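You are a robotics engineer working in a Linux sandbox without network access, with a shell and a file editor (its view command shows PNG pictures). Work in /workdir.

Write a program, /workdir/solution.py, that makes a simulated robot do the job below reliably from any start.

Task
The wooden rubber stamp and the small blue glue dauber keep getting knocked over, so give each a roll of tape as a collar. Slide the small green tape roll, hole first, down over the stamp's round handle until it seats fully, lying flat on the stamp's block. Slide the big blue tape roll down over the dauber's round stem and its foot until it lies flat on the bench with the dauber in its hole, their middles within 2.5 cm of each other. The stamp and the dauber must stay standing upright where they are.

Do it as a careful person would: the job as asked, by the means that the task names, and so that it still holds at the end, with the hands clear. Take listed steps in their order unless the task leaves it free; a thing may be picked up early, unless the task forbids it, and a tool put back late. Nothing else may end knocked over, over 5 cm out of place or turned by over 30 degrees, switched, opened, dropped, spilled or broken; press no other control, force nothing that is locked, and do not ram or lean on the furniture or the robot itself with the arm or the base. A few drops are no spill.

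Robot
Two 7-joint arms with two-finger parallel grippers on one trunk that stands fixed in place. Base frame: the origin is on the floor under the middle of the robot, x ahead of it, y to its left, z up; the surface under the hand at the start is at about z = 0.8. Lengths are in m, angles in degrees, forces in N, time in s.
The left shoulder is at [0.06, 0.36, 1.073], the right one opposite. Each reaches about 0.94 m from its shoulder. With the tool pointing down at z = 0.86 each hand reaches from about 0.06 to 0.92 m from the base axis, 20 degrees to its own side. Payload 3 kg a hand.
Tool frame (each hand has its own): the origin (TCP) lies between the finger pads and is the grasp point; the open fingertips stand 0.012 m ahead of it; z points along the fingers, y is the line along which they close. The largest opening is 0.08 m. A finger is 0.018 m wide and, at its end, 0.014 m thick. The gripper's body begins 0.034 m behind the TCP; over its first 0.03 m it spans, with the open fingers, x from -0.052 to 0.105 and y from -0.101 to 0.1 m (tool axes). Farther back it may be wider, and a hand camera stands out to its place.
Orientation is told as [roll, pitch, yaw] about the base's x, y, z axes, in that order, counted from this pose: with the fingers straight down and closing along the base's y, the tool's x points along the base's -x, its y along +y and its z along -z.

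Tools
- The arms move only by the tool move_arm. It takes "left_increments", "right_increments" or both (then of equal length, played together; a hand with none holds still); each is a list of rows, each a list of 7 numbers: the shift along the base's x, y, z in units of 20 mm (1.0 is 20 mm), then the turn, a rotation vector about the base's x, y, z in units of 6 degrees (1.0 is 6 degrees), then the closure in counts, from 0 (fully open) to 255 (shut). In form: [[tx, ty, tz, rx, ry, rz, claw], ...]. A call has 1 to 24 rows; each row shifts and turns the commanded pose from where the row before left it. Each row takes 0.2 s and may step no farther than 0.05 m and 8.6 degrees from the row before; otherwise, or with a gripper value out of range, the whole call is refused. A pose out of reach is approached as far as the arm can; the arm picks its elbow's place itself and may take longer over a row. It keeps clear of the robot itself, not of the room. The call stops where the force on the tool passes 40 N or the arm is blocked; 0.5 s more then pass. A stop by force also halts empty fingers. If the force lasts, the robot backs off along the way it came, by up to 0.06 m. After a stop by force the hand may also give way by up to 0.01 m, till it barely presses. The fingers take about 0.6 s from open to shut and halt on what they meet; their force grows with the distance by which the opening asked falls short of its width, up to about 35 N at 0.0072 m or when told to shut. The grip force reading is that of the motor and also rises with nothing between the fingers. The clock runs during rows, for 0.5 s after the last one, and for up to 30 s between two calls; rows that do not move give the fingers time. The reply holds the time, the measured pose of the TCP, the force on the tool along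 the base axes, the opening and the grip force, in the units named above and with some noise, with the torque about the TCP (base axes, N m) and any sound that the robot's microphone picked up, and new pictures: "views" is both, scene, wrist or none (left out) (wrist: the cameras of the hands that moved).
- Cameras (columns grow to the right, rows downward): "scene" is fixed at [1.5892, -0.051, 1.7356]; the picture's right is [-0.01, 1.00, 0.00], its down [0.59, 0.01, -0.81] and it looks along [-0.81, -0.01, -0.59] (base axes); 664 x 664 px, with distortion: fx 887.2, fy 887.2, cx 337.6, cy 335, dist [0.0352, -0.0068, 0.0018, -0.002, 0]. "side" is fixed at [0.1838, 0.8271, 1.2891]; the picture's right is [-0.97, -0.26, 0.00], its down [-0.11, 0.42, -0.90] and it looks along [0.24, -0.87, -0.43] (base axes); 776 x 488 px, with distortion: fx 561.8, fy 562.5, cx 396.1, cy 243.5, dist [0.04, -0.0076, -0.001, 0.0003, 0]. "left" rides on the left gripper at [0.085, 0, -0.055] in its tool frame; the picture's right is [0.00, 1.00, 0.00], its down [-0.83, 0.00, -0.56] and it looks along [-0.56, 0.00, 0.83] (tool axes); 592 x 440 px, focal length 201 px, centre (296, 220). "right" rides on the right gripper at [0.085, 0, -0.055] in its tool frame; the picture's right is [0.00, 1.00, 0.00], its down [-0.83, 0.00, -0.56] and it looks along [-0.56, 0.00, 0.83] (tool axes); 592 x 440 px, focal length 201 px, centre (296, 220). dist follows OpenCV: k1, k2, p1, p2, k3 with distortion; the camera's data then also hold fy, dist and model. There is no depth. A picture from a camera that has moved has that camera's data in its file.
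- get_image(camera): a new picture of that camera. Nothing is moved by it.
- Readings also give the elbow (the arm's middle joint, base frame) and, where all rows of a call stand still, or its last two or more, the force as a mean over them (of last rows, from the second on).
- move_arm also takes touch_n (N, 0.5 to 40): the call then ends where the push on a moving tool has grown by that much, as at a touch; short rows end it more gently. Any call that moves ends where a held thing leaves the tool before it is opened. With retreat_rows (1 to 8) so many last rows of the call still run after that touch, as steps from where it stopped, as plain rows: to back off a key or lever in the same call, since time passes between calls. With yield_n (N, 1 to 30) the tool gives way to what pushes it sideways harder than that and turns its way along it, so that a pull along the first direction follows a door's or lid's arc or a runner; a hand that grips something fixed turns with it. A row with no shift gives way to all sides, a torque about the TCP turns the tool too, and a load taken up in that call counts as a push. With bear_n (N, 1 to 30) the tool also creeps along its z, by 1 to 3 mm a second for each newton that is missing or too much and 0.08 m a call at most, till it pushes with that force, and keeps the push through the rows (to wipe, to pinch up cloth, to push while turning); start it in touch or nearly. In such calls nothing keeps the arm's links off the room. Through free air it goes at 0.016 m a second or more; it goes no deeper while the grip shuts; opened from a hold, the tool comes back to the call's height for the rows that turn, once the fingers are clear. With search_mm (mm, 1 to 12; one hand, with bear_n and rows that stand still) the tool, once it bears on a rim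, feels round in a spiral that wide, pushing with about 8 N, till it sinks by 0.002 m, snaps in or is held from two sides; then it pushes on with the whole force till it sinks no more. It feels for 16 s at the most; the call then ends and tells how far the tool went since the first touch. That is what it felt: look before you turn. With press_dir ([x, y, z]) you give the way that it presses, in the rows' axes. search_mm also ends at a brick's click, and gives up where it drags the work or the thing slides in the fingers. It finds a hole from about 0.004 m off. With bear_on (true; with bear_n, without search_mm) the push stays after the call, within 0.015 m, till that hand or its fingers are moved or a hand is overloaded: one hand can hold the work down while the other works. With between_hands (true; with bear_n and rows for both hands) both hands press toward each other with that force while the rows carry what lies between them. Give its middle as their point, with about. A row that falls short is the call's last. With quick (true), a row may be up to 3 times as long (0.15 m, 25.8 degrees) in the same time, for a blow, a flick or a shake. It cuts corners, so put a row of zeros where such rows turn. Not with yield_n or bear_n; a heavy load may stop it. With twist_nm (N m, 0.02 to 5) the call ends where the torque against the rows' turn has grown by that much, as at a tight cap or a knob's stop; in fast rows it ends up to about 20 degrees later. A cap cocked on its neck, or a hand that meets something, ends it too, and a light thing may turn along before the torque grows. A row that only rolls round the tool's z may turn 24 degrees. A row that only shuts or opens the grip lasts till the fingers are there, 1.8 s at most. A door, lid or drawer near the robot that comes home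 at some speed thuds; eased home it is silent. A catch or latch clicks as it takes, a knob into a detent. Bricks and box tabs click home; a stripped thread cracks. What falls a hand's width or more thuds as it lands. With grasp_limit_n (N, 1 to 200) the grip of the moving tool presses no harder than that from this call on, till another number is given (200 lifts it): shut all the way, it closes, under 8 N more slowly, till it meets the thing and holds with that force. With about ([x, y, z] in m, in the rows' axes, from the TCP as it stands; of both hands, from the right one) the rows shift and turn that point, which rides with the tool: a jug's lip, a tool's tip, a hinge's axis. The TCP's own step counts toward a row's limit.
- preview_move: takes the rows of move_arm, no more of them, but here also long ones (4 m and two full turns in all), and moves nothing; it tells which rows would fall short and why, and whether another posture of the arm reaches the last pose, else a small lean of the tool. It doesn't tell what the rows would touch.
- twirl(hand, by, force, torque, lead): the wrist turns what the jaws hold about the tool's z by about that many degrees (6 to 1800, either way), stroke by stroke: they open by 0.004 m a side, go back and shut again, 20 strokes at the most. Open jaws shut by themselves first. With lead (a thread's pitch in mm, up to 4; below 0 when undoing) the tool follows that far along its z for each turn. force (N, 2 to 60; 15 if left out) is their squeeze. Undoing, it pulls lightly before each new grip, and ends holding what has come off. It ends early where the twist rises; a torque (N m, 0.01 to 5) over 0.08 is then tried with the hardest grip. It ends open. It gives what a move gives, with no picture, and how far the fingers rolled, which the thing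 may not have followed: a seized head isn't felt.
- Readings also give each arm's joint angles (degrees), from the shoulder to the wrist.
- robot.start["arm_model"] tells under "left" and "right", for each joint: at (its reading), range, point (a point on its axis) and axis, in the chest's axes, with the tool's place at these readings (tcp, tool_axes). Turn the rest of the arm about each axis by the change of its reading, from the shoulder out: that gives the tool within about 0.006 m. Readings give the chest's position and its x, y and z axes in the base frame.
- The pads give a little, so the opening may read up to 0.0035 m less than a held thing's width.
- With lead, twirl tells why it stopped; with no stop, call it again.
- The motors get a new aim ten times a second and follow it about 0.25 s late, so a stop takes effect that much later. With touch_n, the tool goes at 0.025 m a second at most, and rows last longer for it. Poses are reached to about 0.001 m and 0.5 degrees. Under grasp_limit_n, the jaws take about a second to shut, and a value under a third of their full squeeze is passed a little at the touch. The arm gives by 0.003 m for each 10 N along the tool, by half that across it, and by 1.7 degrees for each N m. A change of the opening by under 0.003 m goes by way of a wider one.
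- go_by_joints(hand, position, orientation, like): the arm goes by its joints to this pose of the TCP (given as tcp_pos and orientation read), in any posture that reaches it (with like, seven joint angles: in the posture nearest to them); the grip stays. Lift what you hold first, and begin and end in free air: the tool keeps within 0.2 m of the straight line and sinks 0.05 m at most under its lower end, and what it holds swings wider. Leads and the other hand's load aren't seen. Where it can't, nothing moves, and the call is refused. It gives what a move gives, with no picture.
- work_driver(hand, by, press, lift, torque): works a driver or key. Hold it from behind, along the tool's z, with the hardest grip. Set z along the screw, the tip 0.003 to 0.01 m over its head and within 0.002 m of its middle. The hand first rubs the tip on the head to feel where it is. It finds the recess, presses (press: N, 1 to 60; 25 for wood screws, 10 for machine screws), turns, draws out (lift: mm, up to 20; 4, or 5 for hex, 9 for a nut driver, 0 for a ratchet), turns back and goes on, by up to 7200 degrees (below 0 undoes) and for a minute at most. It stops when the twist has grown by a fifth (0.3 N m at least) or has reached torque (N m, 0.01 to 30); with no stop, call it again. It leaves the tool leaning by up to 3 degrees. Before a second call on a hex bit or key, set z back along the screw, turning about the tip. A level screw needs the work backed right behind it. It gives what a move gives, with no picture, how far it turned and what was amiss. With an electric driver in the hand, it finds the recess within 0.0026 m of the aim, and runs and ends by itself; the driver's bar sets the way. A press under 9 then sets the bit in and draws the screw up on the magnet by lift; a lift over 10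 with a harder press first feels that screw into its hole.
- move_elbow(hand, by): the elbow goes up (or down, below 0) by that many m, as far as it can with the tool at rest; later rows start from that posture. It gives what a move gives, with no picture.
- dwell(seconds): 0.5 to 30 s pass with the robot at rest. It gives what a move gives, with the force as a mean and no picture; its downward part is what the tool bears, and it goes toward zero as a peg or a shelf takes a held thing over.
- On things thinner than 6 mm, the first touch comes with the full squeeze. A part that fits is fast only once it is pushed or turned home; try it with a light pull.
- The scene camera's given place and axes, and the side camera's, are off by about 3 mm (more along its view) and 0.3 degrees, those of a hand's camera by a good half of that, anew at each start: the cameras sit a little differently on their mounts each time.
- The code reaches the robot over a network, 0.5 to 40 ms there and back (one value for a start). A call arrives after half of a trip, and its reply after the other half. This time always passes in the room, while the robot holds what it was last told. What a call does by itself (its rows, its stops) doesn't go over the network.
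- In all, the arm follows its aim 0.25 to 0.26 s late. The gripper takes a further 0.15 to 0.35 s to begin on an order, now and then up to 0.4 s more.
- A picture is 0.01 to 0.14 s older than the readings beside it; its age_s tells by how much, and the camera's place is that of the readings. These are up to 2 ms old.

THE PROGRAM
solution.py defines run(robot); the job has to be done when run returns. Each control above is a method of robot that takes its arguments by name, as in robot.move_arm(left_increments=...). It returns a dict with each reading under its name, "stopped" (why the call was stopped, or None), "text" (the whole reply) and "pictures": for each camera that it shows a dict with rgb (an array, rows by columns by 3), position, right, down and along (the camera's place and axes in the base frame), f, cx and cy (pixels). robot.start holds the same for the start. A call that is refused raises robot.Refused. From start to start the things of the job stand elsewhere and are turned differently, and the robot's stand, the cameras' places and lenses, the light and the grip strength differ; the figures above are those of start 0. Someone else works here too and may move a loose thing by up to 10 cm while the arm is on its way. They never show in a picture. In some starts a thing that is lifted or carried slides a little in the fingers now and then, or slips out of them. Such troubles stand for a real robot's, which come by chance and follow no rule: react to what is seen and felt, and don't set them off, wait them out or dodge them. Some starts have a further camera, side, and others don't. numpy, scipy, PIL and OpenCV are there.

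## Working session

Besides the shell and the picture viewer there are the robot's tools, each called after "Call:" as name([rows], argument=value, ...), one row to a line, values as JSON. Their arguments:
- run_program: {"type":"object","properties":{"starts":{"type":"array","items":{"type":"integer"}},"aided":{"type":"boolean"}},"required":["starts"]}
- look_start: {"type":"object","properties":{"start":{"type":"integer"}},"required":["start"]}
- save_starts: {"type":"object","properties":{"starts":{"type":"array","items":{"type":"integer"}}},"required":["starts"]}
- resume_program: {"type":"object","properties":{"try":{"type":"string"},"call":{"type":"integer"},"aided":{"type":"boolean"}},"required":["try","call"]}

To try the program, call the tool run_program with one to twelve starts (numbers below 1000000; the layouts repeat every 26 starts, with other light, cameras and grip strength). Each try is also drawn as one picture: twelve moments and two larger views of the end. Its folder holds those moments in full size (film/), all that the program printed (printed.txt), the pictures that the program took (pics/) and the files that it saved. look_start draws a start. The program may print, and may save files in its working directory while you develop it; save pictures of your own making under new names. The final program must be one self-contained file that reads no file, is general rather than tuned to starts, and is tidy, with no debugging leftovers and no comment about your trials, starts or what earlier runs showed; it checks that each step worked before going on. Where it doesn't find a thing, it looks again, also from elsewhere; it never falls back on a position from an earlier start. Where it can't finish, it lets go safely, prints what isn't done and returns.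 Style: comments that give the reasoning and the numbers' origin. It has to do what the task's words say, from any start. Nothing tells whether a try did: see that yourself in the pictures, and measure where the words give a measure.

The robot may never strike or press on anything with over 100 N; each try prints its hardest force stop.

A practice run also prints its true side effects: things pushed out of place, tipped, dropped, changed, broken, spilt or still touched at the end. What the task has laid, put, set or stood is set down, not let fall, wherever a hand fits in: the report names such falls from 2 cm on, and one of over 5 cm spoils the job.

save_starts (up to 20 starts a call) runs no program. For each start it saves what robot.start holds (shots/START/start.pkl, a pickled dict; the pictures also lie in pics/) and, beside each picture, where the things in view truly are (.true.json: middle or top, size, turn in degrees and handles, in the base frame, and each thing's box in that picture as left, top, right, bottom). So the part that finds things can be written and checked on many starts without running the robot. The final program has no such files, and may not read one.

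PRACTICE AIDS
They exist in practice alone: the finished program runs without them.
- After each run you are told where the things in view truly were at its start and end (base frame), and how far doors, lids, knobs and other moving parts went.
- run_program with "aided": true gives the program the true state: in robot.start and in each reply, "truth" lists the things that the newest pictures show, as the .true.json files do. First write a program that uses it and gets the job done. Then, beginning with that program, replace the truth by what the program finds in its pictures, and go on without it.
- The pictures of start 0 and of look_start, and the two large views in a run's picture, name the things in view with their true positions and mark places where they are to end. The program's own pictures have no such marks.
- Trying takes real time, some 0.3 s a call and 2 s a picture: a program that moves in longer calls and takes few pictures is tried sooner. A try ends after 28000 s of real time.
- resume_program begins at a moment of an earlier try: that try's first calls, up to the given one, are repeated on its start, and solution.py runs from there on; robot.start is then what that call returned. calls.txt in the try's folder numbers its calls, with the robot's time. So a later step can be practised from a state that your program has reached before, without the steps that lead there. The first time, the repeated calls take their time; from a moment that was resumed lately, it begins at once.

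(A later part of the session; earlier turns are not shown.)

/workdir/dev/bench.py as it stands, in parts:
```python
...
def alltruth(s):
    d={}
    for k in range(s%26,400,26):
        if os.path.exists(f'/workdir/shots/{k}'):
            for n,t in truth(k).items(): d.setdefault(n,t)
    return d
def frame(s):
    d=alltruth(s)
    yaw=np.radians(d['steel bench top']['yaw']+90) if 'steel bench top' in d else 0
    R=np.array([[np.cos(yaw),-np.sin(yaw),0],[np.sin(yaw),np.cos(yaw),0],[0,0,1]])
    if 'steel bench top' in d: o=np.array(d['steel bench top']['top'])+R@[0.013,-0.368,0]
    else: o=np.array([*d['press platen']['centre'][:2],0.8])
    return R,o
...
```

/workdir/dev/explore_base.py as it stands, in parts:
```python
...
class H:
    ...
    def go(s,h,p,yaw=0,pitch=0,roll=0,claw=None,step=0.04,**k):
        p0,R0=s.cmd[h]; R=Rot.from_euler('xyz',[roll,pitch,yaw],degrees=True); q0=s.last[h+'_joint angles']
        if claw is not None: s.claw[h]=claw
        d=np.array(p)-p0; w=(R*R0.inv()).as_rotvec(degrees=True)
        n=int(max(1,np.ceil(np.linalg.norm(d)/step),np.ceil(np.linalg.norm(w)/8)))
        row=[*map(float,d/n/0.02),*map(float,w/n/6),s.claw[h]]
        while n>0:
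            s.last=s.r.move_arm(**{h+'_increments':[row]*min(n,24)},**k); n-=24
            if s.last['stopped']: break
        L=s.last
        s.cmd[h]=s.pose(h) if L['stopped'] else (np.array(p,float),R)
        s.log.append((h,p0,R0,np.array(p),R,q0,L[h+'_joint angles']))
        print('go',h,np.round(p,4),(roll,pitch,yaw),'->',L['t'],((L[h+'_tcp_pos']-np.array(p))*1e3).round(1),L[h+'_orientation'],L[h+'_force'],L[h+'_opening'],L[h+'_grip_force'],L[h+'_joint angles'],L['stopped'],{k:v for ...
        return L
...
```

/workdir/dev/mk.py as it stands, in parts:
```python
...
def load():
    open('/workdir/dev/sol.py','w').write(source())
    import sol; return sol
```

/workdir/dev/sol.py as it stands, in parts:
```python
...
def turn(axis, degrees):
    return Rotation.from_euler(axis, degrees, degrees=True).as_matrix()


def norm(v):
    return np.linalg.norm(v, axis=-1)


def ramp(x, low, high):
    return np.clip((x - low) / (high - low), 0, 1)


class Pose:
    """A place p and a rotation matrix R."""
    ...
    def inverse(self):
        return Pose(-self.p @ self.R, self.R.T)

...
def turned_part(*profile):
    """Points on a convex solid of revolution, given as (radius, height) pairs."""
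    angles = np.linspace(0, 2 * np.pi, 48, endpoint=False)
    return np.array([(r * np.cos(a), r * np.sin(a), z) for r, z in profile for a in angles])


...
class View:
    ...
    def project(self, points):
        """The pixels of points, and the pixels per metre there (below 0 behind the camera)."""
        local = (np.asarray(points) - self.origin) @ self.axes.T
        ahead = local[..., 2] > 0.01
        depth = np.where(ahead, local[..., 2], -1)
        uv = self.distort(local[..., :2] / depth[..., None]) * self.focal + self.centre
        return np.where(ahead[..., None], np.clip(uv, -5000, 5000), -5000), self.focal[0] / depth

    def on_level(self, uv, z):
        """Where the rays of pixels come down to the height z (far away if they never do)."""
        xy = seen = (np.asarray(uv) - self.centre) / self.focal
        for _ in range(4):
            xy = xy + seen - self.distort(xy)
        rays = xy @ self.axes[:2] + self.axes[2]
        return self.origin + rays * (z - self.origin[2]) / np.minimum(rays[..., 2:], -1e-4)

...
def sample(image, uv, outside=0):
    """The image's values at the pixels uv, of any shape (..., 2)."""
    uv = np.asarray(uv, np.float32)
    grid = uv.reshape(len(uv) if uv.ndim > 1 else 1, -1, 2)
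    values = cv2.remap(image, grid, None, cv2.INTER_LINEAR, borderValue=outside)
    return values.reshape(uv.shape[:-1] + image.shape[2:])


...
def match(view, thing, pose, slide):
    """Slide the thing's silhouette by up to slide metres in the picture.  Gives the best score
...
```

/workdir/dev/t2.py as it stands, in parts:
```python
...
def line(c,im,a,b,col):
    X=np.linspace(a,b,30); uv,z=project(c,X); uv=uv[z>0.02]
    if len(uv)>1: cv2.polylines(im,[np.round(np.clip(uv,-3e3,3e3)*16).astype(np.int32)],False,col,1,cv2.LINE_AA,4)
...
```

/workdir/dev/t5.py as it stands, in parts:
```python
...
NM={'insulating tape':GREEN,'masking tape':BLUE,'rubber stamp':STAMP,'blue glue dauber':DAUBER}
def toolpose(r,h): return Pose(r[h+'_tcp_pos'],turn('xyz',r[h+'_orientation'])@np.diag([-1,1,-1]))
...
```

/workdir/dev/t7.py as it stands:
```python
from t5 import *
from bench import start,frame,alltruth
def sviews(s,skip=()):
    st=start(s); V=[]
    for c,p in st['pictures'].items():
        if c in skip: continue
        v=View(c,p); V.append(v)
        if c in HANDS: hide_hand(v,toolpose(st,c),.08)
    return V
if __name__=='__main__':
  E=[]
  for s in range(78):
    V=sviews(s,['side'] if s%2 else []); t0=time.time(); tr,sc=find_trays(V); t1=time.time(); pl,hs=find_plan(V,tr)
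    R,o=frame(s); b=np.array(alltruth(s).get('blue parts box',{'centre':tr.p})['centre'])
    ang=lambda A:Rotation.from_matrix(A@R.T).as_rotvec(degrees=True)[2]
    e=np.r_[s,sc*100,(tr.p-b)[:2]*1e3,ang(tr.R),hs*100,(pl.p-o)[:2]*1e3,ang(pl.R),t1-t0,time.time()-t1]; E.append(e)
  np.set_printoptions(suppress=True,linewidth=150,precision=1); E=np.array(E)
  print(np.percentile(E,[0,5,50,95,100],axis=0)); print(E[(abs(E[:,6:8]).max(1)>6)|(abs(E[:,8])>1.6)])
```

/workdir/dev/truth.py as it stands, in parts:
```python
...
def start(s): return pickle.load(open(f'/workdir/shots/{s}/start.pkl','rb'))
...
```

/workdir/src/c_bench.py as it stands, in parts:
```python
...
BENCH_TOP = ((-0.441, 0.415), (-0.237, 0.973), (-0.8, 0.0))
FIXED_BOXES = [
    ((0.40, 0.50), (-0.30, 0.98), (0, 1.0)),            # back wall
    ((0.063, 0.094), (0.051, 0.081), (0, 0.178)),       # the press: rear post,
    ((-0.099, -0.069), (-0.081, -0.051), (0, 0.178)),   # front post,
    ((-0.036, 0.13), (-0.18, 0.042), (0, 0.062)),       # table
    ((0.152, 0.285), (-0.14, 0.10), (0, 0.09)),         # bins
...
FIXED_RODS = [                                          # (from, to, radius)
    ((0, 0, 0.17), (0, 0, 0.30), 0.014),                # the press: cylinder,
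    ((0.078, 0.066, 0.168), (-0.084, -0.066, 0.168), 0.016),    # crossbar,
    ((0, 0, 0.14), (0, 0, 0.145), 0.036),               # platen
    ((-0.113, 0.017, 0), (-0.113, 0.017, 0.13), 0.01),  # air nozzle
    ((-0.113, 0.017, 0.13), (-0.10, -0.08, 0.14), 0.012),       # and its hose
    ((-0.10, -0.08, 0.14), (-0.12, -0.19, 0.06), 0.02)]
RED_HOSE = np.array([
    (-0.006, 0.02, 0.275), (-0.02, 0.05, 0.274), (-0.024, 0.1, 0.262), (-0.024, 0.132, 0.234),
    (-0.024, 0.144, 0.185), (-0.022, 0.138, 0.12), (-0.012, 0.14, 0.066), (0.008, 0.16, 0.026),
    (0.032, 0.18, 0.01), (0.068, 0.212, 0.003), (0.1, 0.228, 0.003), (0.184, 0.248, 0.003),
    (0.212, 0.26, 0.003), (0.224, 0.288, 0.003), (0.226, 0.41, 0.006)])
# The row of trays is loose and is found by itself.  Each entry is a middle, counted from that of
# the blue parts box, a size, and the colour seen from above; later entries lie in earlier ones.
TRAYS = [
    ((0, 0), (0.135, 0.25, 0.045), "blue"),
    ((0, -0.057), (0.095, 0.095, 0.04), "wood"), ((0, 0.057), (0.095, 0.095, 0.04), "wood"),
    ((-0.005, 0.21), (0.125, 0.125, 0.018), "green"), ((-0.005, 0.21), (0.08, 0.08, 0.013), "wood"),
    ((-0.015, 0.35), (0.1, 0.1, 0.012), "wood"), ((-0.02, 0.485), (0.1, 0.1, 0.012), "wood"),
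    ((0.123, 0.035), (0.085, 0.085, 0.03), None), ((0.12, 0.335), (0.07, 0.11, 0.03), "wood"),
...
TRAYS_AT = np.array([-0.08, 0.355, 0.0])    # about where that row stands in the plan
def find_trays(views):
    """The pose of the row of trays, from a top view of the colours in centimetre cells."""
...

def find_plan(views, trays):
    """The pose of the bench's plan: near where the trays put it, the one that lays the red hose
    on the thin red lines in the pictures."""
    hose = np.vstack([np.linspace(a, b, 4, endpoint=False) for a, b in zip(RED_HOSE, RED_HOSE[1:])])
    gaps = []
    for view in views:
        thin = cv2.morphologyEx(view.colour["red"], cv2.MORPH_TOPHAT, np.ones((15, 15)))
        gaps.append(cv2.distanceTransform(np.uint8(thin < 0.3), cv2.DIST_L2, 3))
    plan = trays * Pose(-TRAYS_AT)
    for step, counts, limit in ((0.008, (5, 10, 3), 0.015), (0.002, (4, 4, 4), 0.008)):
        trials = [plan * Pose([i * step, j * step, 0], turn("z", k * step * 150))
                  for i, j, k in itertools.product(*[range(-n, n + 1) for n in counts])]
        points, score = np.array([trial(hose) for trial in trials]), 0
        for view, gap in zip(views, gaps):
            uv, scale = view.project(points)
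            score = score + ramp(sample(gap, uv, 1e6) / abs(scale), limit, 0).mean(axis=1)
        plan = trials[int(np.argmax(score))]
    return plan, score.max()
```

```bash
cd /workdir; cat > dev/t8.py <<'E'
from t7 import *
from scipy.optimize import minimize
D=[]
for s in range(78):
    R,o=frame(s); F=Pose(o,R)
    for v in sviews(s):
        th=lambda c,k:cv2.GaussianBlur(cv2.morphologyEx(v.colour[c], cv2.MORPH_TOPHAT, np.ones((k,k))),(0,0),1.5).astype('f2')
        v.colour={'red':th('red',15),'blue':th('blue',15),'green':th('green',15)}; v.rgb=v.free=None
        v.origin=F.inverse()(v.origin); v.axes=v.axes@R; D.append(v)
def score(P,c='red'):
    return sum(sample(v.colour[c].astype('f4'),v.project(P)[0]) for v in D)
g=np.stack(np.meshgrid(*[np.arange(-6,7)*.002]*3),-1).reshape(-1,3)
for c,y in (('red',.428),('blue',.488),('green',.548)):
    P=(g+[.168,y,.097])[:,None]; sc=score(P,c)[:,0]; print(c,P[sc.argmax()],sc.max())
H=RED_HOSE.copy(); g=np.stack(np.meshgrid(*[np.arange(-3,4)*.002]*3),-1).reshape(-1,3)
for it in range(3):
  for i in range(len(H)):
    t=H[min(i+1,len(H)-1)]-H[max(i-1,0)]; t/=norm(t); G=g/(1+it*.5); G=G-np.outer(G@t,t)
    P=np.concatenate([np.linspace(H[i]+G,H[j],5,endpoint=False,axis=1) for j in (i-1,i+1) if 0<=j<len(H)],1)
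    sc=score(P).mean(1); H[i]+=G[sc.argmax()]
    if it==2: print(tuple(H[i].round(3).tolist()),((H[i]-RED_HOSE[i])*1e3).round(),round(sc.max()))
E
python3 dev/t8.py
```

```text
red [[0.162 0.428 0.087]] 180.16727
blue [[0.164 0.488 0.091]] 181.2829
green [[0.166 0.548 0.091]] 192.02621
(0.007, 0.03, 0.262) [ 13.  10. -13.] 28
(-0.02, 0.05, 0.275) [0. 0. 1.] 63
(-0.02, 0.101, 0.264) [4. 1. 2.] 96
(-0.021, 0.132, 0.234) [ 3.  0. -0.] 119
(-0.022, 0.145, 0.185) [2. 1. 0.] 145
(-0.021, 0.138, 0.12) [1. 0. 0.] 165
(-0.015, 0.139, 0.065) [-3. -1. -1.] 153
(0.008, 0.159, 0.025) [-0. -1. -1.] 135
(0.033, 0.179, 0.011) [ 1. -1.  1.] 136
(0.069, 0.21, 0.005) [ 1. -2.  2.] 137
(0.1, 0.229, 0.005) [-0.  1.  2.] 119
(0.185, 0.246, 0.004) [ 1. -2.  1.] 78
(0.213, 0.259, 0.003) [ 1. -1.  0.] 57
(0.224, 0.288, 0.005) [-0. -0.  2.] 33
(0.23, 0.41, 0.01) [ 4. -0.  4.] 15
```

```bash
cd /workdir; python3 - <<'E'
s=open('src/c_bench.py').read()
a=s.index('RED_HOSE = '); b=s.index('# The row of trays')
s=s[:a]+'''RED_HOSE = np.array([
    (-0.006, 0.02, 0.275), (-0.02, 0.05, 0.275), (-0.02, 0.101, 0.264), (-0.021, 0.132, 0.234),
    (-0.022, 0.145, 0.185), (-0.021, 0.138, 0.12), (-0.015, 0.139, 0.065), (0.008, 0.159, 0.025),
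    (0.033, 0.179, 0.011), (0.069, 0.21, 0.005), (0.1, 0.229, 0.005), (0.185, 0.246, 0.004)])
LEVER_KNOBS = {"red": (0.165, 0.428, 0.09), "blue": (0.165, 0.488, 0.09),
               "green": (0.165, 0.548, 0.09)}
'''+s[b:]
a=s.index('def find_plan')
s=s[:a]+'''def find_plan(views, trays):
    """The pose of the bench's plan: near where the trays put it, the one that lays the red hose
    and the valves' knobs on small marks of their colours in the pictures."""
    hose = np.vstack([np.linspace(a, b, 4, endpoint=False) for a, b in zip(RED_HOSE, RED_HOSE[1:])])
    marks = [("red", hose, 1.0)] + [(colour, [at], 0.15) for colour, at in LEVER_KNOBS.items()]
    gaps = {}
    for view, colour in itertools.product(views, LEVER_KNOBS):
        small = cv2.morphologyEx(view.colour[colour], cv2.MORPH_TOPHAT, np.ones((21, 21)))
        gaps[view, colour] = cv2.distanceTransform(np.uint8(small < 0.3), cv2.DIST_L2, 3)
    plan = trays * Pose(-TRAYS_AT)
    for step, counts in ((0.008, (5, 10, 4)), (0.003, (4, 4, 4)), (0.001, (4, 4, 4))):
        trials = [plan * Pose([i * step, j * step, 0], turn("z", k * step * 150))
                  for i, j, k in itertools.product(*[range(-n, n + 1) for n in counts])]
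        score = 0
        for colour, points, weight in marks:
            points = np.array([trial(points) for trial in trials])
            for view in views:
                uv, scale = view.project(points)
                gap = sample(gaps[view, colour], uv, 1e6) / abs(scale)
                score = score + weight * ramp(gap, 0.008 + step, 0).mean(axis=1)
        plan = trials[int(np.argmax(score))]
    return plan, score.max()


'''
open('src/c_bench.py','w').write(s)
E
python3 dev/t7.py
```

```text
[[  0.   31.8 -10.  -11.   -3.  132.6 -10.2  -4.5  -1.2   0.2   0.1]
 [  3.9  35.9 -10.   -9.    0.  185.7  -5.2  -3.1  -0.9   0.2   0.1]
 [ 38.5  41.3   0.   -1.5   0.  307.7  -0.2   0.8   0.    0.2   0.1]
 [ 73.1  45.9   6.    5.    3.  476.1   5.1   4.    1.4   0.2   0.1]
 [ 77.   47.9  10.   15.    4.  507.7  10.2   5.8   4.    0.2   0.2]]
[[  9.   42.6   0.   -6.    0.  248.9  -7.   -1.   -0.9   0.2   0.1]
 [ 15.   41.7  10.   -1.    3.  271.2   6.8  -1.5   0.6   0.2   0.1]
 [ 16.   36.4   6.   -4.    2.  167.6  10.2   3.1   4.    0.2   0.1]
 [ 19.   39.5   0.    1.    3.  194.   -7.3  -0.6  -0.6   0.2   0.1]
 [ 39.   42.8  10.    5.    3.  260.4   9.2  -4.5   1.5   0.2   0.1]
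 [ 41.   42.    0.   -1.    3.  324.8 -10.2   1.5  -1.2   0.2   0.1]
 [ 43.   37.3   0.    3.    3.  132.6   9.1   0.2   1.7   0.2   0.1]]
```

```bash
cd /workdir; cat >> src/c_bench.py <<'E'
class Solid:
    """A box of these half sizes, or if round a cylinder along the pose's z."""

    def __init__(self, pose, half, round=False):
        self.pose, self.half, self.corner = pose, np.array(half), half[0] if round else 0.0

    def distance(self, points):
        x, y, z = np.moveaxis(abs((points - self.pose.p) @ self.pose.R) - self.half, -1, 0)

        def beyond(a, b):
            return np.where((a > 0) & (b > 0), np.sqrt(a * a + b * b), np.maximum(a, b))
        return beyond(beyond(x + self.corner, y + self.corner) - self.corner, z)


def upright_on(axis):
    """The least rotation that takes z to the axis or its opposite, whichever points upward."""
    axis = axis / norm(axis) * (1 if axis[2] >= 0 else -1)
    return Rotation.from_quat([*np.cross(UP, axis), 1 + axis[2]]).as_matrix()


def box(frame, spans):
    return Solid(frame * Pose(np.mean(spans, axis=1)), np.ptp(spans, axis=1) / 2)


def rod(a, b, radius):
    return Solid(Pose((a + b) / 2, upright_on(b - a)), (radius, radius, norm(b - a) / 2), True)


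def solids_of(thing, pose):
    """The thing as an obstacle; a peg is its foot, down to the bench, and its stem."""
    if thing.hole:
        return [rod(pose.p, pose(UP * thing.height), thing.radius)]
    x, y, z = thing.parts[0].max(axis=0)
    return [box(pose, ((-x, x), (-y, y), (0, z))),
            rod(pose.p, pose(UP * thing.height), thing.parts[-1][:, 0].max())]


def distance(solids, points):
    nearest = np.ones(np.shape(points)[:-1])
    for solid in solids:
        nearest = np.minimum(nearest, solid.distance(points))
    return nearest


class Bench:
    """Where the bench is, and what stands on it apart from the four things."""

    def __init__(self, plan, trays):
        self.plan, self.trays = plan, trays
        self.top = box(plan, BENCH_TOP)
        self.clutter = [box(plan, spans) for spans in FIXED_BOXES]
        self.clutter += [rod(plan(a), plan(b), radius) for a, b, radius in FIXED_RODS]
        self.clutter += [rod(plan(a), plan(b), 0.003) for a, b in zip(RED_HOSE, RED_HOSE[1:])]
        self.clutter += [Solid(trays * Pose([*middle, size[2] / 2]), np.array(size) / 2, not colour)
                         for middle, size, colour in TRAYS]

    def inward(self, points):
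        """How far inside the bench's edge the points are, seen from above."""
        return (self.top.half - abs(self.top.pose.inverse()(points)))[..., :2].min(axis=-1)


def sightings(view, thing, bench, attitudes):
    """The best few poses of the thing in one view, with their scores.  attitudes lists the ways
    in which it may lie, each as its rotation and the height of its middle."""
    marked = (view.colour[thing.colour] * view.free)[::2, ::2] > 0.6
    pixels, found = np.argwhere(marked)[:, ::-1] * 2.0, []
    for R, height in attitudes:
        # Within a cell of 4 cm a thing looks much the same, so one silhouette slides over it.
        places = view.on_level(pixels, height)
        places = places[bench.inward(places) > -0.02, :2] / 0.04
        cells = np.unique(np.round(places * 2), axis=0) / 2
        for cell in np.unique(np.vstack([np.floor(cells), np.ceil(cells)]), axis=0):
            pose = Pose(np.r_[cell * 0.04, height] - R @ thing.middle, R)
            score, pose, in_view = match(view, thing, pose, 0.03)
            found.append((score * min(1, 0.4 + in_view), pose))
    best = []
    for score, pose in sorted(found, key=lambda entry: -entry[0]):
        middle = pose(thing.middle)
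        if score < 0.3 or len(best) == 5:
            break
        if (all(norm(middle - other(thing.middle)) > 0.025 for other in best)
                and bench.inward(middle) > 0 and distance(bench.clutter, middle) > 0):
            best.append(pose)
    return best


def standing(thing):
    """The attitudes of a thing that stands upright, or lies flat, on the bench."""
    return [(turn("z", yaw), BENCH_Z + thing.height / 2)
            for yaw in ([0] if thing.hole else range(0, 180, 30))]


E
sed -i 's/((0, 0, 0.14), (0, 0, 0.145), 0.036), /((0, 0, 0.14), (0, 0, 0.16), 0.036),  /; s/((-0.113, 0.017, 0), (-0.113, 0.017, 0.13), 0.01)/((-0.113, 0.017, 0), (-0.113, 0.017, 0.14), 0.01)/' src/c_bench.py
cat > dev/t9.py <<'E'
from t7 import *
from multiprocessing import Pool
def one(s):
    V=sviews(s); tr,_=find_trays(V); pl,_=find_plan(V,tr); B=Bench(pl,tr); T=alltruth(s); out=[]
    for n,th in NM.items():
        t0=time.time()
        if n not in T: continue
        for v in V:
            for p in sightings(v,th,B,standing(th)):
                p,q=fit([v],th,p,.001)
                ev=[]
                for w in V:
                    m,p2,iv=match(w,th,p,.015)
                    if iv: p2,q=fit([w],th,p2,.001,reach=.004); m,_,iv=match(w,th,p2,0)
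                    else: q=0
                    ev.append((m,q,iv,w.project(p.p)[1]))
                out.append((s,n,v.camera,[w.camera for w in V],norm(p(th.middle)-T[n]['centre']),pl.inverse()(p.p),np.array(ev),float(distance(B.clutter,p.p+UP*.008))))
    return out
if __name__=='__main__':
    cv2.setNumThreads(1); t0=time.time()
    R=sum(Pool(2).map(one,range(78)),[]); pickle.dump(R,open('dev/det.pkl','wb')); print(time.time()-t0)
E
export OMP_NUM_THREADS=1 OPENBLAS_NUM_THREADS=1; python3 dev/t9.py
cat > dev/t10.py <<'E'
import pickle,numpy as np,collections
np.set_printoptions(suppress=True,linewidth=170,precision=2)
R=pickle.load(open('dev/det.pkl','rb'))
for n in ['insulating tape','masking tape','rubber stamp','blue glue dauber']:
    own=lambda r:r[6][r[3].index(r[2])]
    T=np.array([own(r) for r in R if r[1]==n and r[4]<.025]); F=np.array([own(r) for r in R if r[1]==n and r[4]>.05 and r[7]>0]+[[0]*4])
    print(n,len(T),len(F))
    for A in (T,F): print('  m',np.percentile(A[:,0],[1,10,50,90,99,100]),'q',np.percentile(A[:,1],[1,10,50,90,99,100]),'mq',np.percentile(A[:,0]*A[:,1],[1,10,50,90,99,100]))
    for skip in ('','side'):
      L=[]
      for s in range(78):
        def sc(r):
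            e=r[6][[c!=skip for c in r[3]]]; v=np.sort(e[:,0]*e[:,1]*np.minimum(1,e[:,2]+.3))[::-1]; return v[0]+.5*v[1]
        rs=[r for r in R if r[0]==s and r[1]==n and r[2]!=skip and r[7]>0]
        if s%26==18 and 'daub' in n: continue
        t=max([sc(r) for r in rs if r[4]<.025]+[0]); f=max([(sc(r),*r[5][:2]) for r in rs if r[4]>.05]+[(0,0,0)]); L.append((s,t,*f))
      L=np.array(L); print('  true',np.percentile(L[:,1],[0,5,50]),'false',np.percentile(L[:,2],[50,95,100]),L[L[:,1]<L[:,2]+.25].round(2).tolist())
E
python3 dev/t10.py
```

```text
281.2612373828888
insulating tape 262 128
  m [0.23 0.73 0.86 0.91 0.93 0.94] q [0.3  0.81 0.98 1.   1.   1.  ] mq [0.12 0.58 0.83 0.91 0.93 0.94]
  m [0.24 0.26 0.3  0.36 0.41 0.42] q [0.09 0.15 0.18 0.24 0.43 0.62] mq [0.03 0.04 0.05 0.08 0.16 0.25]
  true [0.83 1.1  1.32] false [0.08 0.14 0.19] []
  true [0.51 0.77 1.27] false [0.07 0.13 0.18] []
masking tape 235 11
  m [0.15 0.88 0.93 0.96 0.97 0.97] q [0.13 0.96 1.   1.   1.   1.  ] mq [0.06 0.85 0.93 0.96 0.97 0.97]
  m [0.03 0.25 0.32 0.38 0.39 0.39] q [0.01 0.14 0.2  0.21 0.33 0.34] mq [0.   0.04 0.07 0.08 0.1  0.11]
  true [1.1  1.29 1.41] false [0.   0.07 0.15] []
  true [0.39 0.84 1.38] false [0.   0.04 0.07] []
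rubber stamp 338 226
  m [0.41 0.6  0.84 0.93 0.95 0.96] q [0.31 0.64 0.87 1.   1.   1.  ] mq [0.13 0.38 0.73 0.92 0.95 0.95]
  m [0.   0.26 0.36 0.58 0.79 0.81] q [0.   0.2  0.36 0.57 0.86 1.  ] mq [0.   0.06 0.13 0.31 0.69 0.79]
  true [0.94 1.1  1.3 ] false [0.25 0.49 0.68] []
  true [0.94 1.05 1.27] false [0.21 0.49 0.68] []
blue glue dauber 271 1006
  m [0.54 0.64 0.77 0.86 0.89 0.91] q [0.65 0.9  0.96 1.   1.   1.  ] mq [0.35 0.57 0.74 0.83 0.87 0.9 ]
  m [0.21 0.34 0.43 0.49 0.58 0.76] q [0.   0.26 0.37 0.48 0.58 0.73] mq [0.   0.09 0.15 0.23 0.32 0.52]
  true [0.76 1.01 1.18] false [0.33 0.45 0.63] []
  true [0.   0.81 1.16] false [0.32 0.4  0.63] [[61.0, 0.0, 0.45, -0.08, -0.18]]
```

```bash
cd /workdir; cat > src/d_arm.py <<'E'
# ---------------------------------------------------------------------------------------------
# The arms.  A "stance" is a pose of the tool as (x, y, z, yaw, bank, lean): the hand is turned
# about the vertical by yaw, and leans towards that heading by lean, which keeps the fingers'
# closing line level and the camera on top; bank tilts that line.  The yaw is not wrapped, so that
# a straight way between two stances never takes the last joint through its stop.
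# ---------------------------------------------------------------------------------------------

POINTING_DOWN = np.diag([-1.0, 1.0, -1.0])
OUTWARD = {"left": 1, "right": -1}
WIDE_OPEN = 0.08


def tool_axes(stances):
    return turn("ZXY", stances[..., 3:]) @ POINTING_DOWN


def pose_of(stance):
    return Pose(stance[:3], tool_axes(stance))


def stance_of(pose, near_yaw):
    yaw, bank, lean = Rotation.from_matrix(pose.R @ POINTING_DOWN).as_euler("ZXY", degrees=True)
    return np.r_[pose.p, near_yaw + (yaw - near_yaw + 180) % 360 - 180, bank, lean]


def shifted(stance, by):
    return stance + np.r_[by, 0, 0, 0]


def heading(yaw):
    return turn("z", yaw)[:, 0]


def hand_balls(hand, opening):
    """Balls (x, y, z, radius) in the tool frame that fill the hand, as the pictures show it."""
    balls = [(0, side * (opening / 2 + y), z, r) for side in (-1, 1) for y, z, r in (
        (0.006, 0.004, 0.009), (0.007, -0.008, 0.009), (0.015, -0.02, 0.011), (0.017, -0.03, 0.011))]
    balls += [(0, y, z, r) for z, r, width in (                                     # palm
        (-0.052, 0.021, 0.082), (-0.078, 0.028, 0.075), (-0.105, 0.022, 0.08))
        for y in np.linspace(-width, width, 7)]
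    balls += [(-0.036, 0, -0.056, 0.022), (-0.036, 0, -0.075, 0.022),               # box on it
              (0.091, 0, -0.064, 0.021), (0.06, 0, -0.08, 0.01), (0.04, 0, -0.09, 0.01),  # camera
              (0, 0, -0.13, 0.047), (0, OUTWARD[hand] * 0.06, -0.125, 0.033),       # wrist
              (0, 0, -0.17, 0.048), (0, 0, -0.215, 0.048)]
    return np.array(balls)


def roll_balls(roll, pose):
    """Balls along the wall of a roll that has this pose in the tool frame."""
    r = roll.height / 2
    return np.c_[pose(turned_part((roll.radius - r, r))[::4]), np.full(12, r + 0.002)]


class Arm:
    """Foretells how an arm will stand along a way.  The robot takes the least change of its
    joints for each small step, and so does this."""

    def __init__(self, hand, start):
        model = start["arm_model"][hand]
        chest = Pose(start["chest position"], np.transpose(start["chest axes"]))
        self.hand = hand
        self.points, self.axes = chest(model["point"]), np.array(model["axis"]) @ chest.R.T
        self.tool = chest * Pose(model["tcp"], np.transpose(model["tool_axes"]))
        self.zero = np.radians(model["at"])
        self.low, self.high = np.radians(model["range"]).T
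        self.low[3] = np.radians(36)        # at 27 degrees the arm is stretched straight
        self.shoulder = self.points[0]

    def yaws(self, place, step):
        """The yaws that the last joint's range leaves the hand over a place."""
        x, y, _ = place - self.shoulder
        return np.degrees(np.arctan2(y, x)) - OUTWARD[self.hand] * np.arange(-120, 211, step)

    def forward(self, joints):
        """For each row of joint angles, the joints' points and axes and the tool's pose."""
        R, t, points, axes = np.eye(3), np.zeros((len(joints), 3)), [], []
        for point, axis, angles in zip(self.points, self.axes, (joints - self.zero).T):
            points.append(R @ point + t)
            R = R @ Rotation.from_rotvec(np.outer(angles, axis)).as_matrix()
            axes.append(R @ axis)
            t = points[-1] - R @ point
        return np.stack(points, 1), np.stack(axes, 1), R @ self.tool.p + t, R @ self.tool.R

    def follow(self, joints, ways):
        """The joint angles along ways (way, step, stance), and by how much each step is missed."""
        joints = np.broadcast_to(joints, (len(ways), 7))
        path, misses = [], []
        for stances in ways.transpose(1, 0, 2):
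            wanted = tool_axes(stances)
            for _ in range(3):
                points, axes, p, R = self.forward(joints)
                twist = Rotation.from_matrix(wanted @ R.transpose(0, 2, 1)).as_rotvec()
                error = np.hstack([stances[:, :3] - p, 0.2 * twist])
                columns = np.dstack([np.cross(axes, p[:, None] - points), 0.2 * axes])
                gram = columns.transpose(0, 2, 1) @ columns + 2e-5 * np.eye(6)
                change = (columns @ np.linalg.solve(gram, error[..., None]))[..., 0]
                joints = np.clip(joints + np.clip(change, -0.3, 0.3), self.low, self.high)
            path.append(joints)
            misses.append(norm(error))
        return np.stack(path, 1), np.stack(misses, 1)

    def balls(self, joints, on_tool):
        """Centres (..., ball, 3) and radii of the balls on_tool, and of those of the forearm."""
        points, axes, p, R = self.forward(joints.reshape(-1, 7))
        # Each is (back from the wrist, out to the side on which the forearm bulges, radius).
        forearm = np.array([(0, 0, 0.056), (0, 0.075, 0.056), (0.06, 0.085, 0.04),
                            (0.12, 0.075, 0.04), (0.18, 0.045, 0.05), (0.24, 0, 0.06),
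                            (0.31, 0, 0.06)])
        centres = np.hstack([
            p[:, None] + on_tool[:, :3] @ R.transpose(0, 2, 1),
            points[:, 4:5] + (forearm[:, :2] * [-1, OUTWARD[self.hand]]) @ axes[:, 4:6],
            points[:, 3:4]])
        return centres.reshape(*joints.shape[:-1], -1, 3), np.r_[on_tool[:, 3], forearm[:, 2], 0.09]


IMPOSSIBLE = 100.0                  # a way that costs this much is not taken


class Planner:
    """Rates and finds ways for one arm, from the stance and the joint angles that it has."""

    def __init__(self, arm, stance, joints, bench, obstacles):
        self.arm, self.stance, self.joints = arm, stance, joints
        self.bench, self.obstacles = bench, bench.clutter + obstacles

    def rate(self, ways, on_tool, joints=None):
        """For each way its cost, its clearance at each step and the joint angles at its end."""
        path, misses = self.arm.follow(self.joints if joints is None else joints, ways)
        centres, radii = self.arm.balls(path, on_tool)
        # Of what stands on the bench we know the place to a centimetre, of its top the height
        # exactly, so that a third of the clearance is as good there.
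        clearance = np.minimum(distance(self.obstacles, centres) - radii,
                               3 * (self.bench.top.distance(centres) - radii) + 0.008).min(axis=-1)
        tight = np.maximum(1 - clearance / 0.03, 0) ** 2
        slack = np.degrees(np.minimum(path - self.arm.low, self.arm.high - path)).min(axis=-1)
        strain = ramp(slack, 20, 0) ** 2
        least = clearance[:, 1:].min(axis=1)
        cost = 6 * tight.max(axis=1) + 6 * tight.mean(axis=1) + 3 * strain.max(axis=1)
        cost += 0.15 * norm(np.diff(path, axis=1)).sum(axis=1) + 100 * misses.max(axis=1)
        cost += IMPOSSIBLE * ((least < np.minimum(clearance[:, 0] - 0.001, 0)) | (least < -0.015)
                              | (misses.max(axis=1) > 0.002))
        return cost, clearance, path[:, -1]

    def rate_visits(self, visits, on_tool):
        """Rate short ways that begin elsewhere, as the arm would stand after going straight
        there; what it would meet on the way there is left to route."""
        visits = np.array(visits)
        lead, misses = self.arm.follow(self.joints, np.linspace(self.stance, visits[:, 0], 14, axis=1))
        cost, clearance, _ = self.rate(visits, on_tool, lead[:, -1])
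        cost += 0.15 * norm(np.diff(lead, axis=1)).sum(axis=1) + 3 * (misses.max(axis=1) > 0.002)
        return cost + IMPOSSIBLE * (clearance.min(axis=1) < 0)

    def route(self, goal, on_tool, laden=False):
        """A way to the goal, and its cost: a Bezier curve, whose two inner control points are
        improved by random trials.  A load is kept low and over the bare bench if that is cheap."""
        s = np.linspace(0, 1, 30)[:, None]
        weights = np.hstack([(1 - s) ** 3, 3 * s * (1 - s) ** 2, 3 * s * s * (1 - s), s ** 3])
        ends = np.array([self.stance, self.stance, goal, goal])
        trials = np.zeros((25, 4, 6))
        trials[:, 1:3, 2] = list(itertools.product((0, 0.04, 0.1, 0.2, 0.35), repeat=2))
        spread = np.outer([0, 1, 1, 0], [0.12, 0.12, 0.08, 50, 0, 25])
        random = np.random.default_rng(0)
        for attempt in range(14):
            ways = weights @ (ends + trials)
            cost, clearance, _ = self.rate(ways, on_tool)
            steps = norm(np.diff(ways[..., :3], axis=1))
            cost += 2 * steps.sum(axis=1)
            if laden:
                below = ways[:, 1:, :3] * [1, 1, 0] + UP * (BENCH_Z + 0.01)
                risk = (ramp(distance(self.bench.clutter, below), 0.08, 0.03)
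                        + 3 * ramp(self.bench.inward(below), 0.1, 0.0)
                        + 8 * np.maximum(ways[:, 1:, 2] - BENCH_Z - 0.1, 0))
                cost += 4 * (risk * steps).sum(axis=1)
            best = np.argmin(cost)
            roomy = clearance[best].min() > min(0.03, *clearance[best, [0, -1]]) - 0.003
            if cost[best] < IMPOSSIBLE and (attempt >= 7 or roomy and attempt >= 3 * laden):
                break
            scales = np.r_[0, random.uniform(0.1, 1, 39)][:, None, None]
            trials = trials[best] + scales * spread * random.standard_normal((40, 4, 6))
        return ways[best], cost[best]


# ---------------------------------------------------------------------------------------------
# Grips
# ---------------------------------------------------------------------------------------------

class Grip:
    """A way to hold a roll that leaves its hole free.  The green roll is taken across its
    diameter.  The blue one is wider than the jaws and is pinched by its wall, with its middle to
    the given side.  Since rolls are round, the yaw is free both at the pick and over the peg."""

    def __init__(self, roll, hand, lean, side):
        self.roll, self.hand, self.lean, self.side = roll, hand, lean, side
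        self.width = roll.radius - roll.hole if side else 2 * roll.radius
        self.opening = min(WIDE_OPEN, self.width + 0.024)
        # The palm is 34 mm behind the TCP and must stay off the peg's top, so the grip is high.
        # Leaning by 45 degrees takes the palm aside and lets the green roll go all the way down;
        # a more upright hand has to let it go a few millimetres early.  The blue roll's curved
        # wall is held best by upright fingers.
        if side:
            self.offset = np.array([0, -side * (roll.radius + roll.hole) / 2, 0.0225])
            self.cost = abs(lean) / 6
        else:
            self.offset = np.array([0.003 * lean / 45, 0, 0.022 - 0.004 * abs(lean) / 45])
            self.cost = abs(45 - lean) / 20

    def stance(self, lying, yaw):
        """The stance in which this grip takes a roll that has the pose lying."""
        tool = Pose(self.offset, turn("y", self.lean) @ POINTING_DOWN)
        return stance_of(lying * Pose(np.zeros(3), turn("z", yaw)) * tool, yaw)

    def held(self):
        """The roll's pose in the tool frame."""
        return pose_of(self.stance(Pose(np.zeros(3)), 0)).inverse()

    def pick_way(self, lying, yaw):
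        """Straight down onto the roll, from 8 cm higher, where the camera sees all of it."""
        low = self.stance(lying, yaw)
        return np.linspace(shifted(low, 0.08 * UP), low, 6)


def grips_for(roll):
    if roll is GREEN:
        return [Grip(roll, hand, lean, 0) for hand in HANDS for lean in (55, 45, 35, 25, 12, 0, -12)]
    return [Grip(roll, hand, lean, side) for hand in HANDS for lean in (0, 15, 30, 45, -12)
            for side in (1, -1)]


def seat_of(peg):
    return BLOCK_TOP if peg is STAMP else 0.0


def carrying(held, place, yaw):
    """The stance of this yaw that has the held roll level, its underside's middle at place."""
    R = upright_on(POINTING_DOWN @ held.R[:, 2]).T @ POINTING_DOWN
    R = turn("z", yaw - stance_of(Pose(place, R), 0)[3]) @ R
    return stance_of(Pose(place - R @ held.p, R), yaw)


def collar_way(roll, held, peg, stands, yaw):
    """The stances for putting a roll on its peg: beside the peg, 4 cm clear of the roll's edge so
    that the camera sees it past the roll; on to above it; and down to the seat."""
    # The blue roll's hole also holds a finger.  Set 7 mm off the middle, the dauber's foot has
    # at least 5 mm of room both to that finger and to the far wall.
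    to_hand = carrying(held, stands.p, yaw)[:3] - stands.p
    aside = 0.007 * np.r_[to_hand[:2], 0] / norm(to_hand[:2]) if roll is BLUE else 0
    seated = carrying(held, stands.p + aside + UP * seat_of(peg), yaw)
    above = shifted(seated, UP * (peg.height - seat_of(peg) + 0.02))
    beside = shifted(above, heading(yaw) * (roll.radius + 0.04))
    return np.vstack([np.linspace(beside, above, 3, endpoint=False), np.linspace(above, seated, 6)])


E
cat > dev/t11.py <<'E'
from t7 import *
from multiprocessing import Pool
def one(s):
    st=start(s); T=alltruth(s); R,o=frame(s); tr,_=find_trays(sviews(s)); B=Bench(Pose(o,R),tr)
    T.setdefault('blue glue dauber',dict(centre=[.4,.1,.826],yaw=90))
    P={th:Pose(np.array(T[n]['centre'])-th.middle,turn('z',0 if th.hole else T[n]['yaw'])) for n,th in NM.items()}
    A={h:Arm(h,st) for h in HANDS}; out=f'{s}'
    ped=[rod(a.shoulder-.4*UP,a.shoulder+.09*UP,.11) for a in A.values()]
    for roll,peg in ((GREEN,STAMP),(BLUE,DAUBER)):
        L=[];t0=time.time()
        for g in grips_for(roll):
            h=g.hand; mk=lambda ex:Planner(A[h],stance_of(toolpose(st,h),0),np.radians(st[h+'_joint angles']),B,ped+sum((solids_of(t,P[t]) for t in P if t not in ex),[]))
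            r=[]
            for pl,ys,f,b in ((mk([roll]),A[h].yaws(P[roll].p,15),lambda y:g.pick_way(P[roll],y),hand_balls(h,g.opening)),(mk([roll,peg]),A[h].yaws(P[peg].p,7.5),lambda y:collar_way(roll,g.held(),peg,P[peg],y),hand_balls(h,g.width+.008))):
                W=np.array([f(y) for y in ys]); c=pl.rate_visits(W,b); i=c.argmin()
                q=A[h].follow(pl.joints,np.linspace(pl.stance,W[i:i+1,0],14,axis=1))[0][:,-1]
                r.append((round(c[i],1),round(ys[i]),round(pl.rate(W[i:i+1],b,q)[1].min()*1e3)))
            L.append((round(r[0][0]+r[1][0]+g.cost,1),h[0],g.lean,g.side,*r))
        out+=' | '+str(sorted(L)[0]).replace('np.float64','')
        P[GREEN]=Pose(P[STAMP].p+UP*BLOCK_TOP)
    return out+f' {time.time()-t0:.1f}s'
if __name__=='__main__':
    cv2.setNumThreads(1)
    for o in Pool(2).map(one,eval(sys.argv[1])): print(o)
E
export OMP_NUM_THREADS=1 OPENBLAS_NUM_THREADS=1; python3 dev/t11.py "range(26)"
```

```text
0 | ((7.8), 'r', 35, 0, ((0.6), 81, 23), ((6.7), 99, 6)) | ((0.7), 'r', 0, -1, ((0.4), 121, 35), ((0.3), -38, 37)) 2.7s
1 | ((1.5), 'r', 25, 0, ((0.2), 34, 28), ((0.3), 87, 33)) | ((1.2), 'r', 0, 1, ((0.3), 18, 35), ((0.9), 97, 36)) 2.5s
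2 | ((0.7), 'r', 45, 0, ((0.4), -64, 25), ((0.3), -94, 33)) | ((0.4), 'r', 0, 1, ((0.2), 33, 35), ((0.2), -19, 36)) 2.7s
3 | ((1.1), 'r', 45, 0, ((0.6), -103, 25), ((0.5), 161, 32)) | ((0.5), 'r', 0, -1, ((0.2), 68, 35), ((0.3), 88, 36)) 2.9s
4 | ((0.7), 'r', 45, 0, ((0.5), 107, 25), ((0.2), -46, 33)) | ((0.5), 'r', 0, -1, ((0.2), 72, 35), ((0.3), 3, 37)) 2.6s
5 | ((0.7), 'r', 45, 0, ((0.3), -11, 25), ((0.4), 142, 34)) | ((0.8), 'r', 0, 1, ((0.6), -37, 35), ((0.2), -1, 36)) 2.6s
6 | ((1.0), 'r', 45, 0, ((0.5), -94, 25), ((0.5), 149, 32)) | ((0.6), 'r', 0, -1, ((0.3), 104, 35), ((0.3), 120, 36)) 2.7s
7 | ((4.0), 'r', -12, 0, ((0.9), 3, 21), ((0.2), 28, 48)) | ((0.6), 'r', 0, -1, ((0.3), 83, 35), ((0.3), 88, 37)) 2.8s
8 | ((0.8), 'r', 45, 0, ((0.4), 45, 25), ((0.4), 132, 30)) | ((5.8), 'r', 30, -1, ((0.6), 210, 37), ((0.2), -44, 38)) 2.6s
9 | ((4.0), 'r', 12, 0, ((0.3), 93, 30), ((2.0), 148, 16)) | ((0.6), 'r', 0, -1, ((0.3), 98, 35), ((0.3), -34, 36)) 2.7s
10 | ((2.2), 'r', 25, 0, ((0.3), 114, 28), ((0.9), 125, 21)) | ((0.4), 'r', 0, 1, ((0.2), 54, 35), ((0.2), 15, 37)) 2.6s
11 | ((3.9), 'r', 25, 0, ((1.4), 29, 28), ((1.5), 110, 18)) | ((0.5), 'r', 0, 1, ((0.2), 50, 32), ((0.3), -15, 36)) 2.6s
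12 | ((4.4), 'r', 0, 0, ((0.3), 29, 26), ((1.8), 94, 17)) | ((0.5), 'r', 0, -1, ((0.2), 53, 35), ((0.3), -11, 36)) 2.5s
13 | ((1.4), 'r', 45, 0, ((1.2), 147, 21), ((0.2), -60, 33)) | ((8.8), 'r', 45, -1, ((1.0), 214, 39), ((0.3), -39, 38)) 2.5s
14 | ((1.6), 'r', 35, 0, ((0.7), 13, 21), ((0.4), 112, 27)) | ((0.6), 'r', 0, -1, ((0.3), 85, 35), ((0.3), -10, 37)) 2.5s
15 | ((0.7), 'r', 45, 0, ((0.4), -24, 25), ((0.3), 96, 48)) | ((6.3), 'r', 30, -1, ((1.0), 203, 37), ((0.3), -52, 38)) 2.5s
16 | ((1.1), 'r', 45, 0, ((0.6), 123, 25), ((0.5), 176, 29)) | ((0.9), 'r', 0, -1, ((0.5), 161, 35), ((0.4), 122, 36)) 2.5s
17 | ((4.8), 'r', 12, 0, ((0.3), 89, 30), ((2.8), 91, 13)) | ((0.6), 'r', 0, -1, ((0.3), 63, 35), ((0.3), 93, 36)) 2.5s
18 | ((168.0), 'r', 45, 0, ((0.4), 82, 25), ((167.6), 87, 16)) | ((0.5), 'r', 0, 1, ((0.3), 19, 35), ((0.2), 9, 36)) 2.5s
19 | ((0.7), 'r', 45, 0, ((0.4), 29, 25), ((0.3), 89, 40)) | ((0.6), 'r', 0, -1, ((0.3), 95, 35), ((0.3), -8, 37)) 2.6s
20 | ((176.4), 'l', 35, 0, ((0.9), -137, 26), ((175.0), 47, 81)) | ((0.7), 'r', 0, 1, ((0.5), -11, 35), ((0.2), -5, 36)) 2.5s
21 | ((3.0), 'r', 45, 0, ((0.3), 2, 25), ((2.7), 113, 16)) | ((0.6), 'r', 0, -1, ((0.3), 91, 35), ((0.3), 8, 36)) 2.6s
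22 | ((129.9), 'r', 45, 0, ((0.8), 204, 25), ((129.1), 182, 2)) | ((0.5), 'r', 0, 1, ((0.2), 45, 34), ((0.3), -7, 36)) 2.6s
23 | ((5.2), 'r', 25, 0, ((0.1), -9, 28), ((4.1), 143, 10)) | ((0.5), 'r', 0, -1, ((0.3), 93, 35), ((0.2), -20, 36)) 2.7s
24 | ((0.9), 'r', 45, 0, ((0.3), 3, 25), ((0.6), 145, 26)) | ((197.1), 'r', 30, 1, ((191.9), 109, 79), ((0.2), -36, 38)) 2.6s
25 | ((2.4), 'r', 12, 0, ((0.1), 6, 31), ((0.7), 131, 23)) | ((0.5), 'r', 0, 1, ((0.3), 52, 35), ((0.2), 19, 37)) 2.6s
```

```bash
cd /workdir; python3 -c "
import sys; sys.path.insert(0,'dev')
from t7 import *
st=start(0)
print(st['arm_model']['left'])
A=Arm('left',st); print(A.yaws(np.array([.5,.3,.8]),30))
"
```

```text
{'at': [19.36, 10.22, 4.79, 108.65, -0.97, 61.17, 24.54], 'range': [[-164.0, 164.0], [-99.0, 99.0], [-164.0, 164.0], [6.0, 174.0], [-164.0, 164.0], [-33.0, 179.0], [-209.0, 119.0]], 'point': [[0.06, 0.36, 0.0], [0.06, 0.36, 0.0], [0.1129, 0.3414, 0.311], [0.1869, 0.3081, 0.2964], [0.5297, 0.1531, 0.1835], [0.5297, 0.1531, 0.1835], [0.6098, 0.1166, 0.0765]], 'axis': [[0.0, 0.0, -1.0], [0.3315, 0.9435, 0.0], [-0.1673, 0.0588, -0.9842], [0.4078, 0.9129, -0.0148], [-0.797, 0.3638, 0.4822], [0.4153, 0.9097, 0.0], [-0.0001, 0.0001, 1.0]], 'slides': [False, False, False, False, False, False, False], 'tcp': [0.6098, 0.1166, -0.0235], 'tool_axes': [[-1.0, 0.0, -0.0001], [0.0, 1.0, -0.0001], [0.0001, -0.0001, -1.0]]}
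[ 112.24587755   82.24587755   52.24587755   22.24587755   -7.75412245
  -37.75412245  -67.75412245  -97.75412245 -127.75412245 -157.75412245
 -187.75412245 -217.75412245]
```

```bash
cd /workdir; sed -i 's/points\[:, 4:5\] + (forearm\[:, :2\] \* \[-1, OUTWARD\[self.hand\]\]) @ axes\[:, 4:6\],/points[:, 4:5] + OUTWARD[self.hand] * forearm[:, :2] @ axes[:, 4:6],/' src/d_arm.py; export OMP_NUM_THREADS=1 OPENBLAS_NUM_THREADS=1; python3 dev/t11.py "range(26)" | tr -d "(),'"
```

```text
0 | 7.8 r 35 0 0.6 81 23 6.7 99 6 | 0.6 l 0 -1 0.3 -54 35 0.3 21 36 2.6s
1 | 1.5 r 25 0 0.2 34 28 0.3 87 33 | 0.3 l 0 1 0.1 9 35 0.2 33 36 2.4s
2 | 0.7 r 45 0 0.4 -64 25 0.3 -94 33 | 0.4 r 0 1 0.2 33 35 0.2 -19 36 2.5s
3 | 1.0 l 45 0 0.6 -141 25 0.4 -150 29 | 0.4 l 0 -1 0.2 -7 35 0.2 11 36 2.6s
4 | 0.7 l 45 0 0.5 -134 25 0.2 37 43 | 0.5 r 0 -1 0.2 72 35 0.3 3 37 2.6s
5 | 0.7 r 45 0 0.3 -11 25 0.4 142 34 | 0.5 l 0 -1 0.2 9 35 0.3 7 37 2.6s
6 | 1.0 r 45 0 0.5 -94 25 0.5 149 32 | 0.5 l 0 -1 0.3 -28 35 0.2 -11 36 2.5s
7 | 4.0 r -12 0 0.9 3 21 0.2 28 48 | 0.3 l 0 1 0.1 3 35 0.2 12 32 2.7s
8 | 0.8 r 45 0 0.4 45 25 0.4 132 30 | 0.4 l 0 -1 0.2 6 35 0.2 -18 36 2.5s
9 | 4.0 r 12 0 0.3 93 30 2.0 148 16 | 0.6 r 0 -1 0.3 98 35 0.3 -34 36 2.6s
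10 | 1.7 l 45 0 0.5 -140 25 1.2 -179 20 | 0.4 l 0 -1 0.2 -13 35 0.2 13 36 2.6s
11 | 3.9 r 25 0 1.4 29 28 1.5 110 18 | 0.5 r 0 1 0.2 50 32 0.3 -15 36 2.6s
12 | 4.4 r 0 0 0.3 29 26 1.8 94 17 | 0.5 r 0 -1 0.2 53 35 0.3 -11 36 2.5s
13 | 1.4 r 45 0 1.2 147 21 0.2 -60 33 | 0.4 l 0 -1 0.2 12 35 0.2 -20 37 2.5s
14 | 1.3 l 45 0 0.8 -217 25 0.5 -167 31 | 0.5 l 0 -1 0.3 -30 35 0.2 16 36 2.5s
15 | 0.7 r 45 0 0.4 -24 25 0.3 96 48 | 0.3 l 0 -1 0.1 14 35 0.2 -4 36 2.6s
16 | 1.1 r 45 0 0.6 123 25 0.5 176 29 | 0.9 r 0 -1 0.5 161 35 0.4 122 36 2.6s
17 | 4.8 r 12 0 0.3 89 30 2.8 91 13 | 0.4 l 0 -1 0.2 11 35 0.2 43 36 2.5s
18 | 7.9 l 35 0 0.8 71 23 6.6 -224 10 | 0.5 r 0 1 0.3 19 35 0.2 9 36 2.5s
19 | 0.7 r 45 0 0.4 29 25 0.3 89 40 | 0.4 l 0 -1 0.2 3 35 0.2 31 36 2.4s
20 | 174.6 l 0 0 0.3 -32 27 172.0 -13 47 | 0.6 l 0 1 0.2 63 35 0.4 -139 36 2.6s
21 | 3.0 r 45 0 0.3 2 25 2.7 113 16 | 0.4 l 0 1 0.2 44 35 0.2 23 36 2.6s
22 | 129.9 r 45 0 0.8 204 25 129.1 182 2 | 0.5 l 0 -1 0.3 -80 35 0.2 6 36 2.4s
23 | 5.2 r 25 0 0.1 -9 28 4.1 143 10 | 0.5 l 0 1 0.3 70 35 0.2 20 36 2.4s
24 | 0.9 r 45 0 0.3 3 25 0.6 145 26 | 0.4 l 0 -1 0.2 31 35 0.2 3 36 2.4s
25 | 2.4 r 12 0 0.1 6 31 0.7 131 23 | 0.4 l 0 -1 0.2 9 35 0.2 22 36 2.5s
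```

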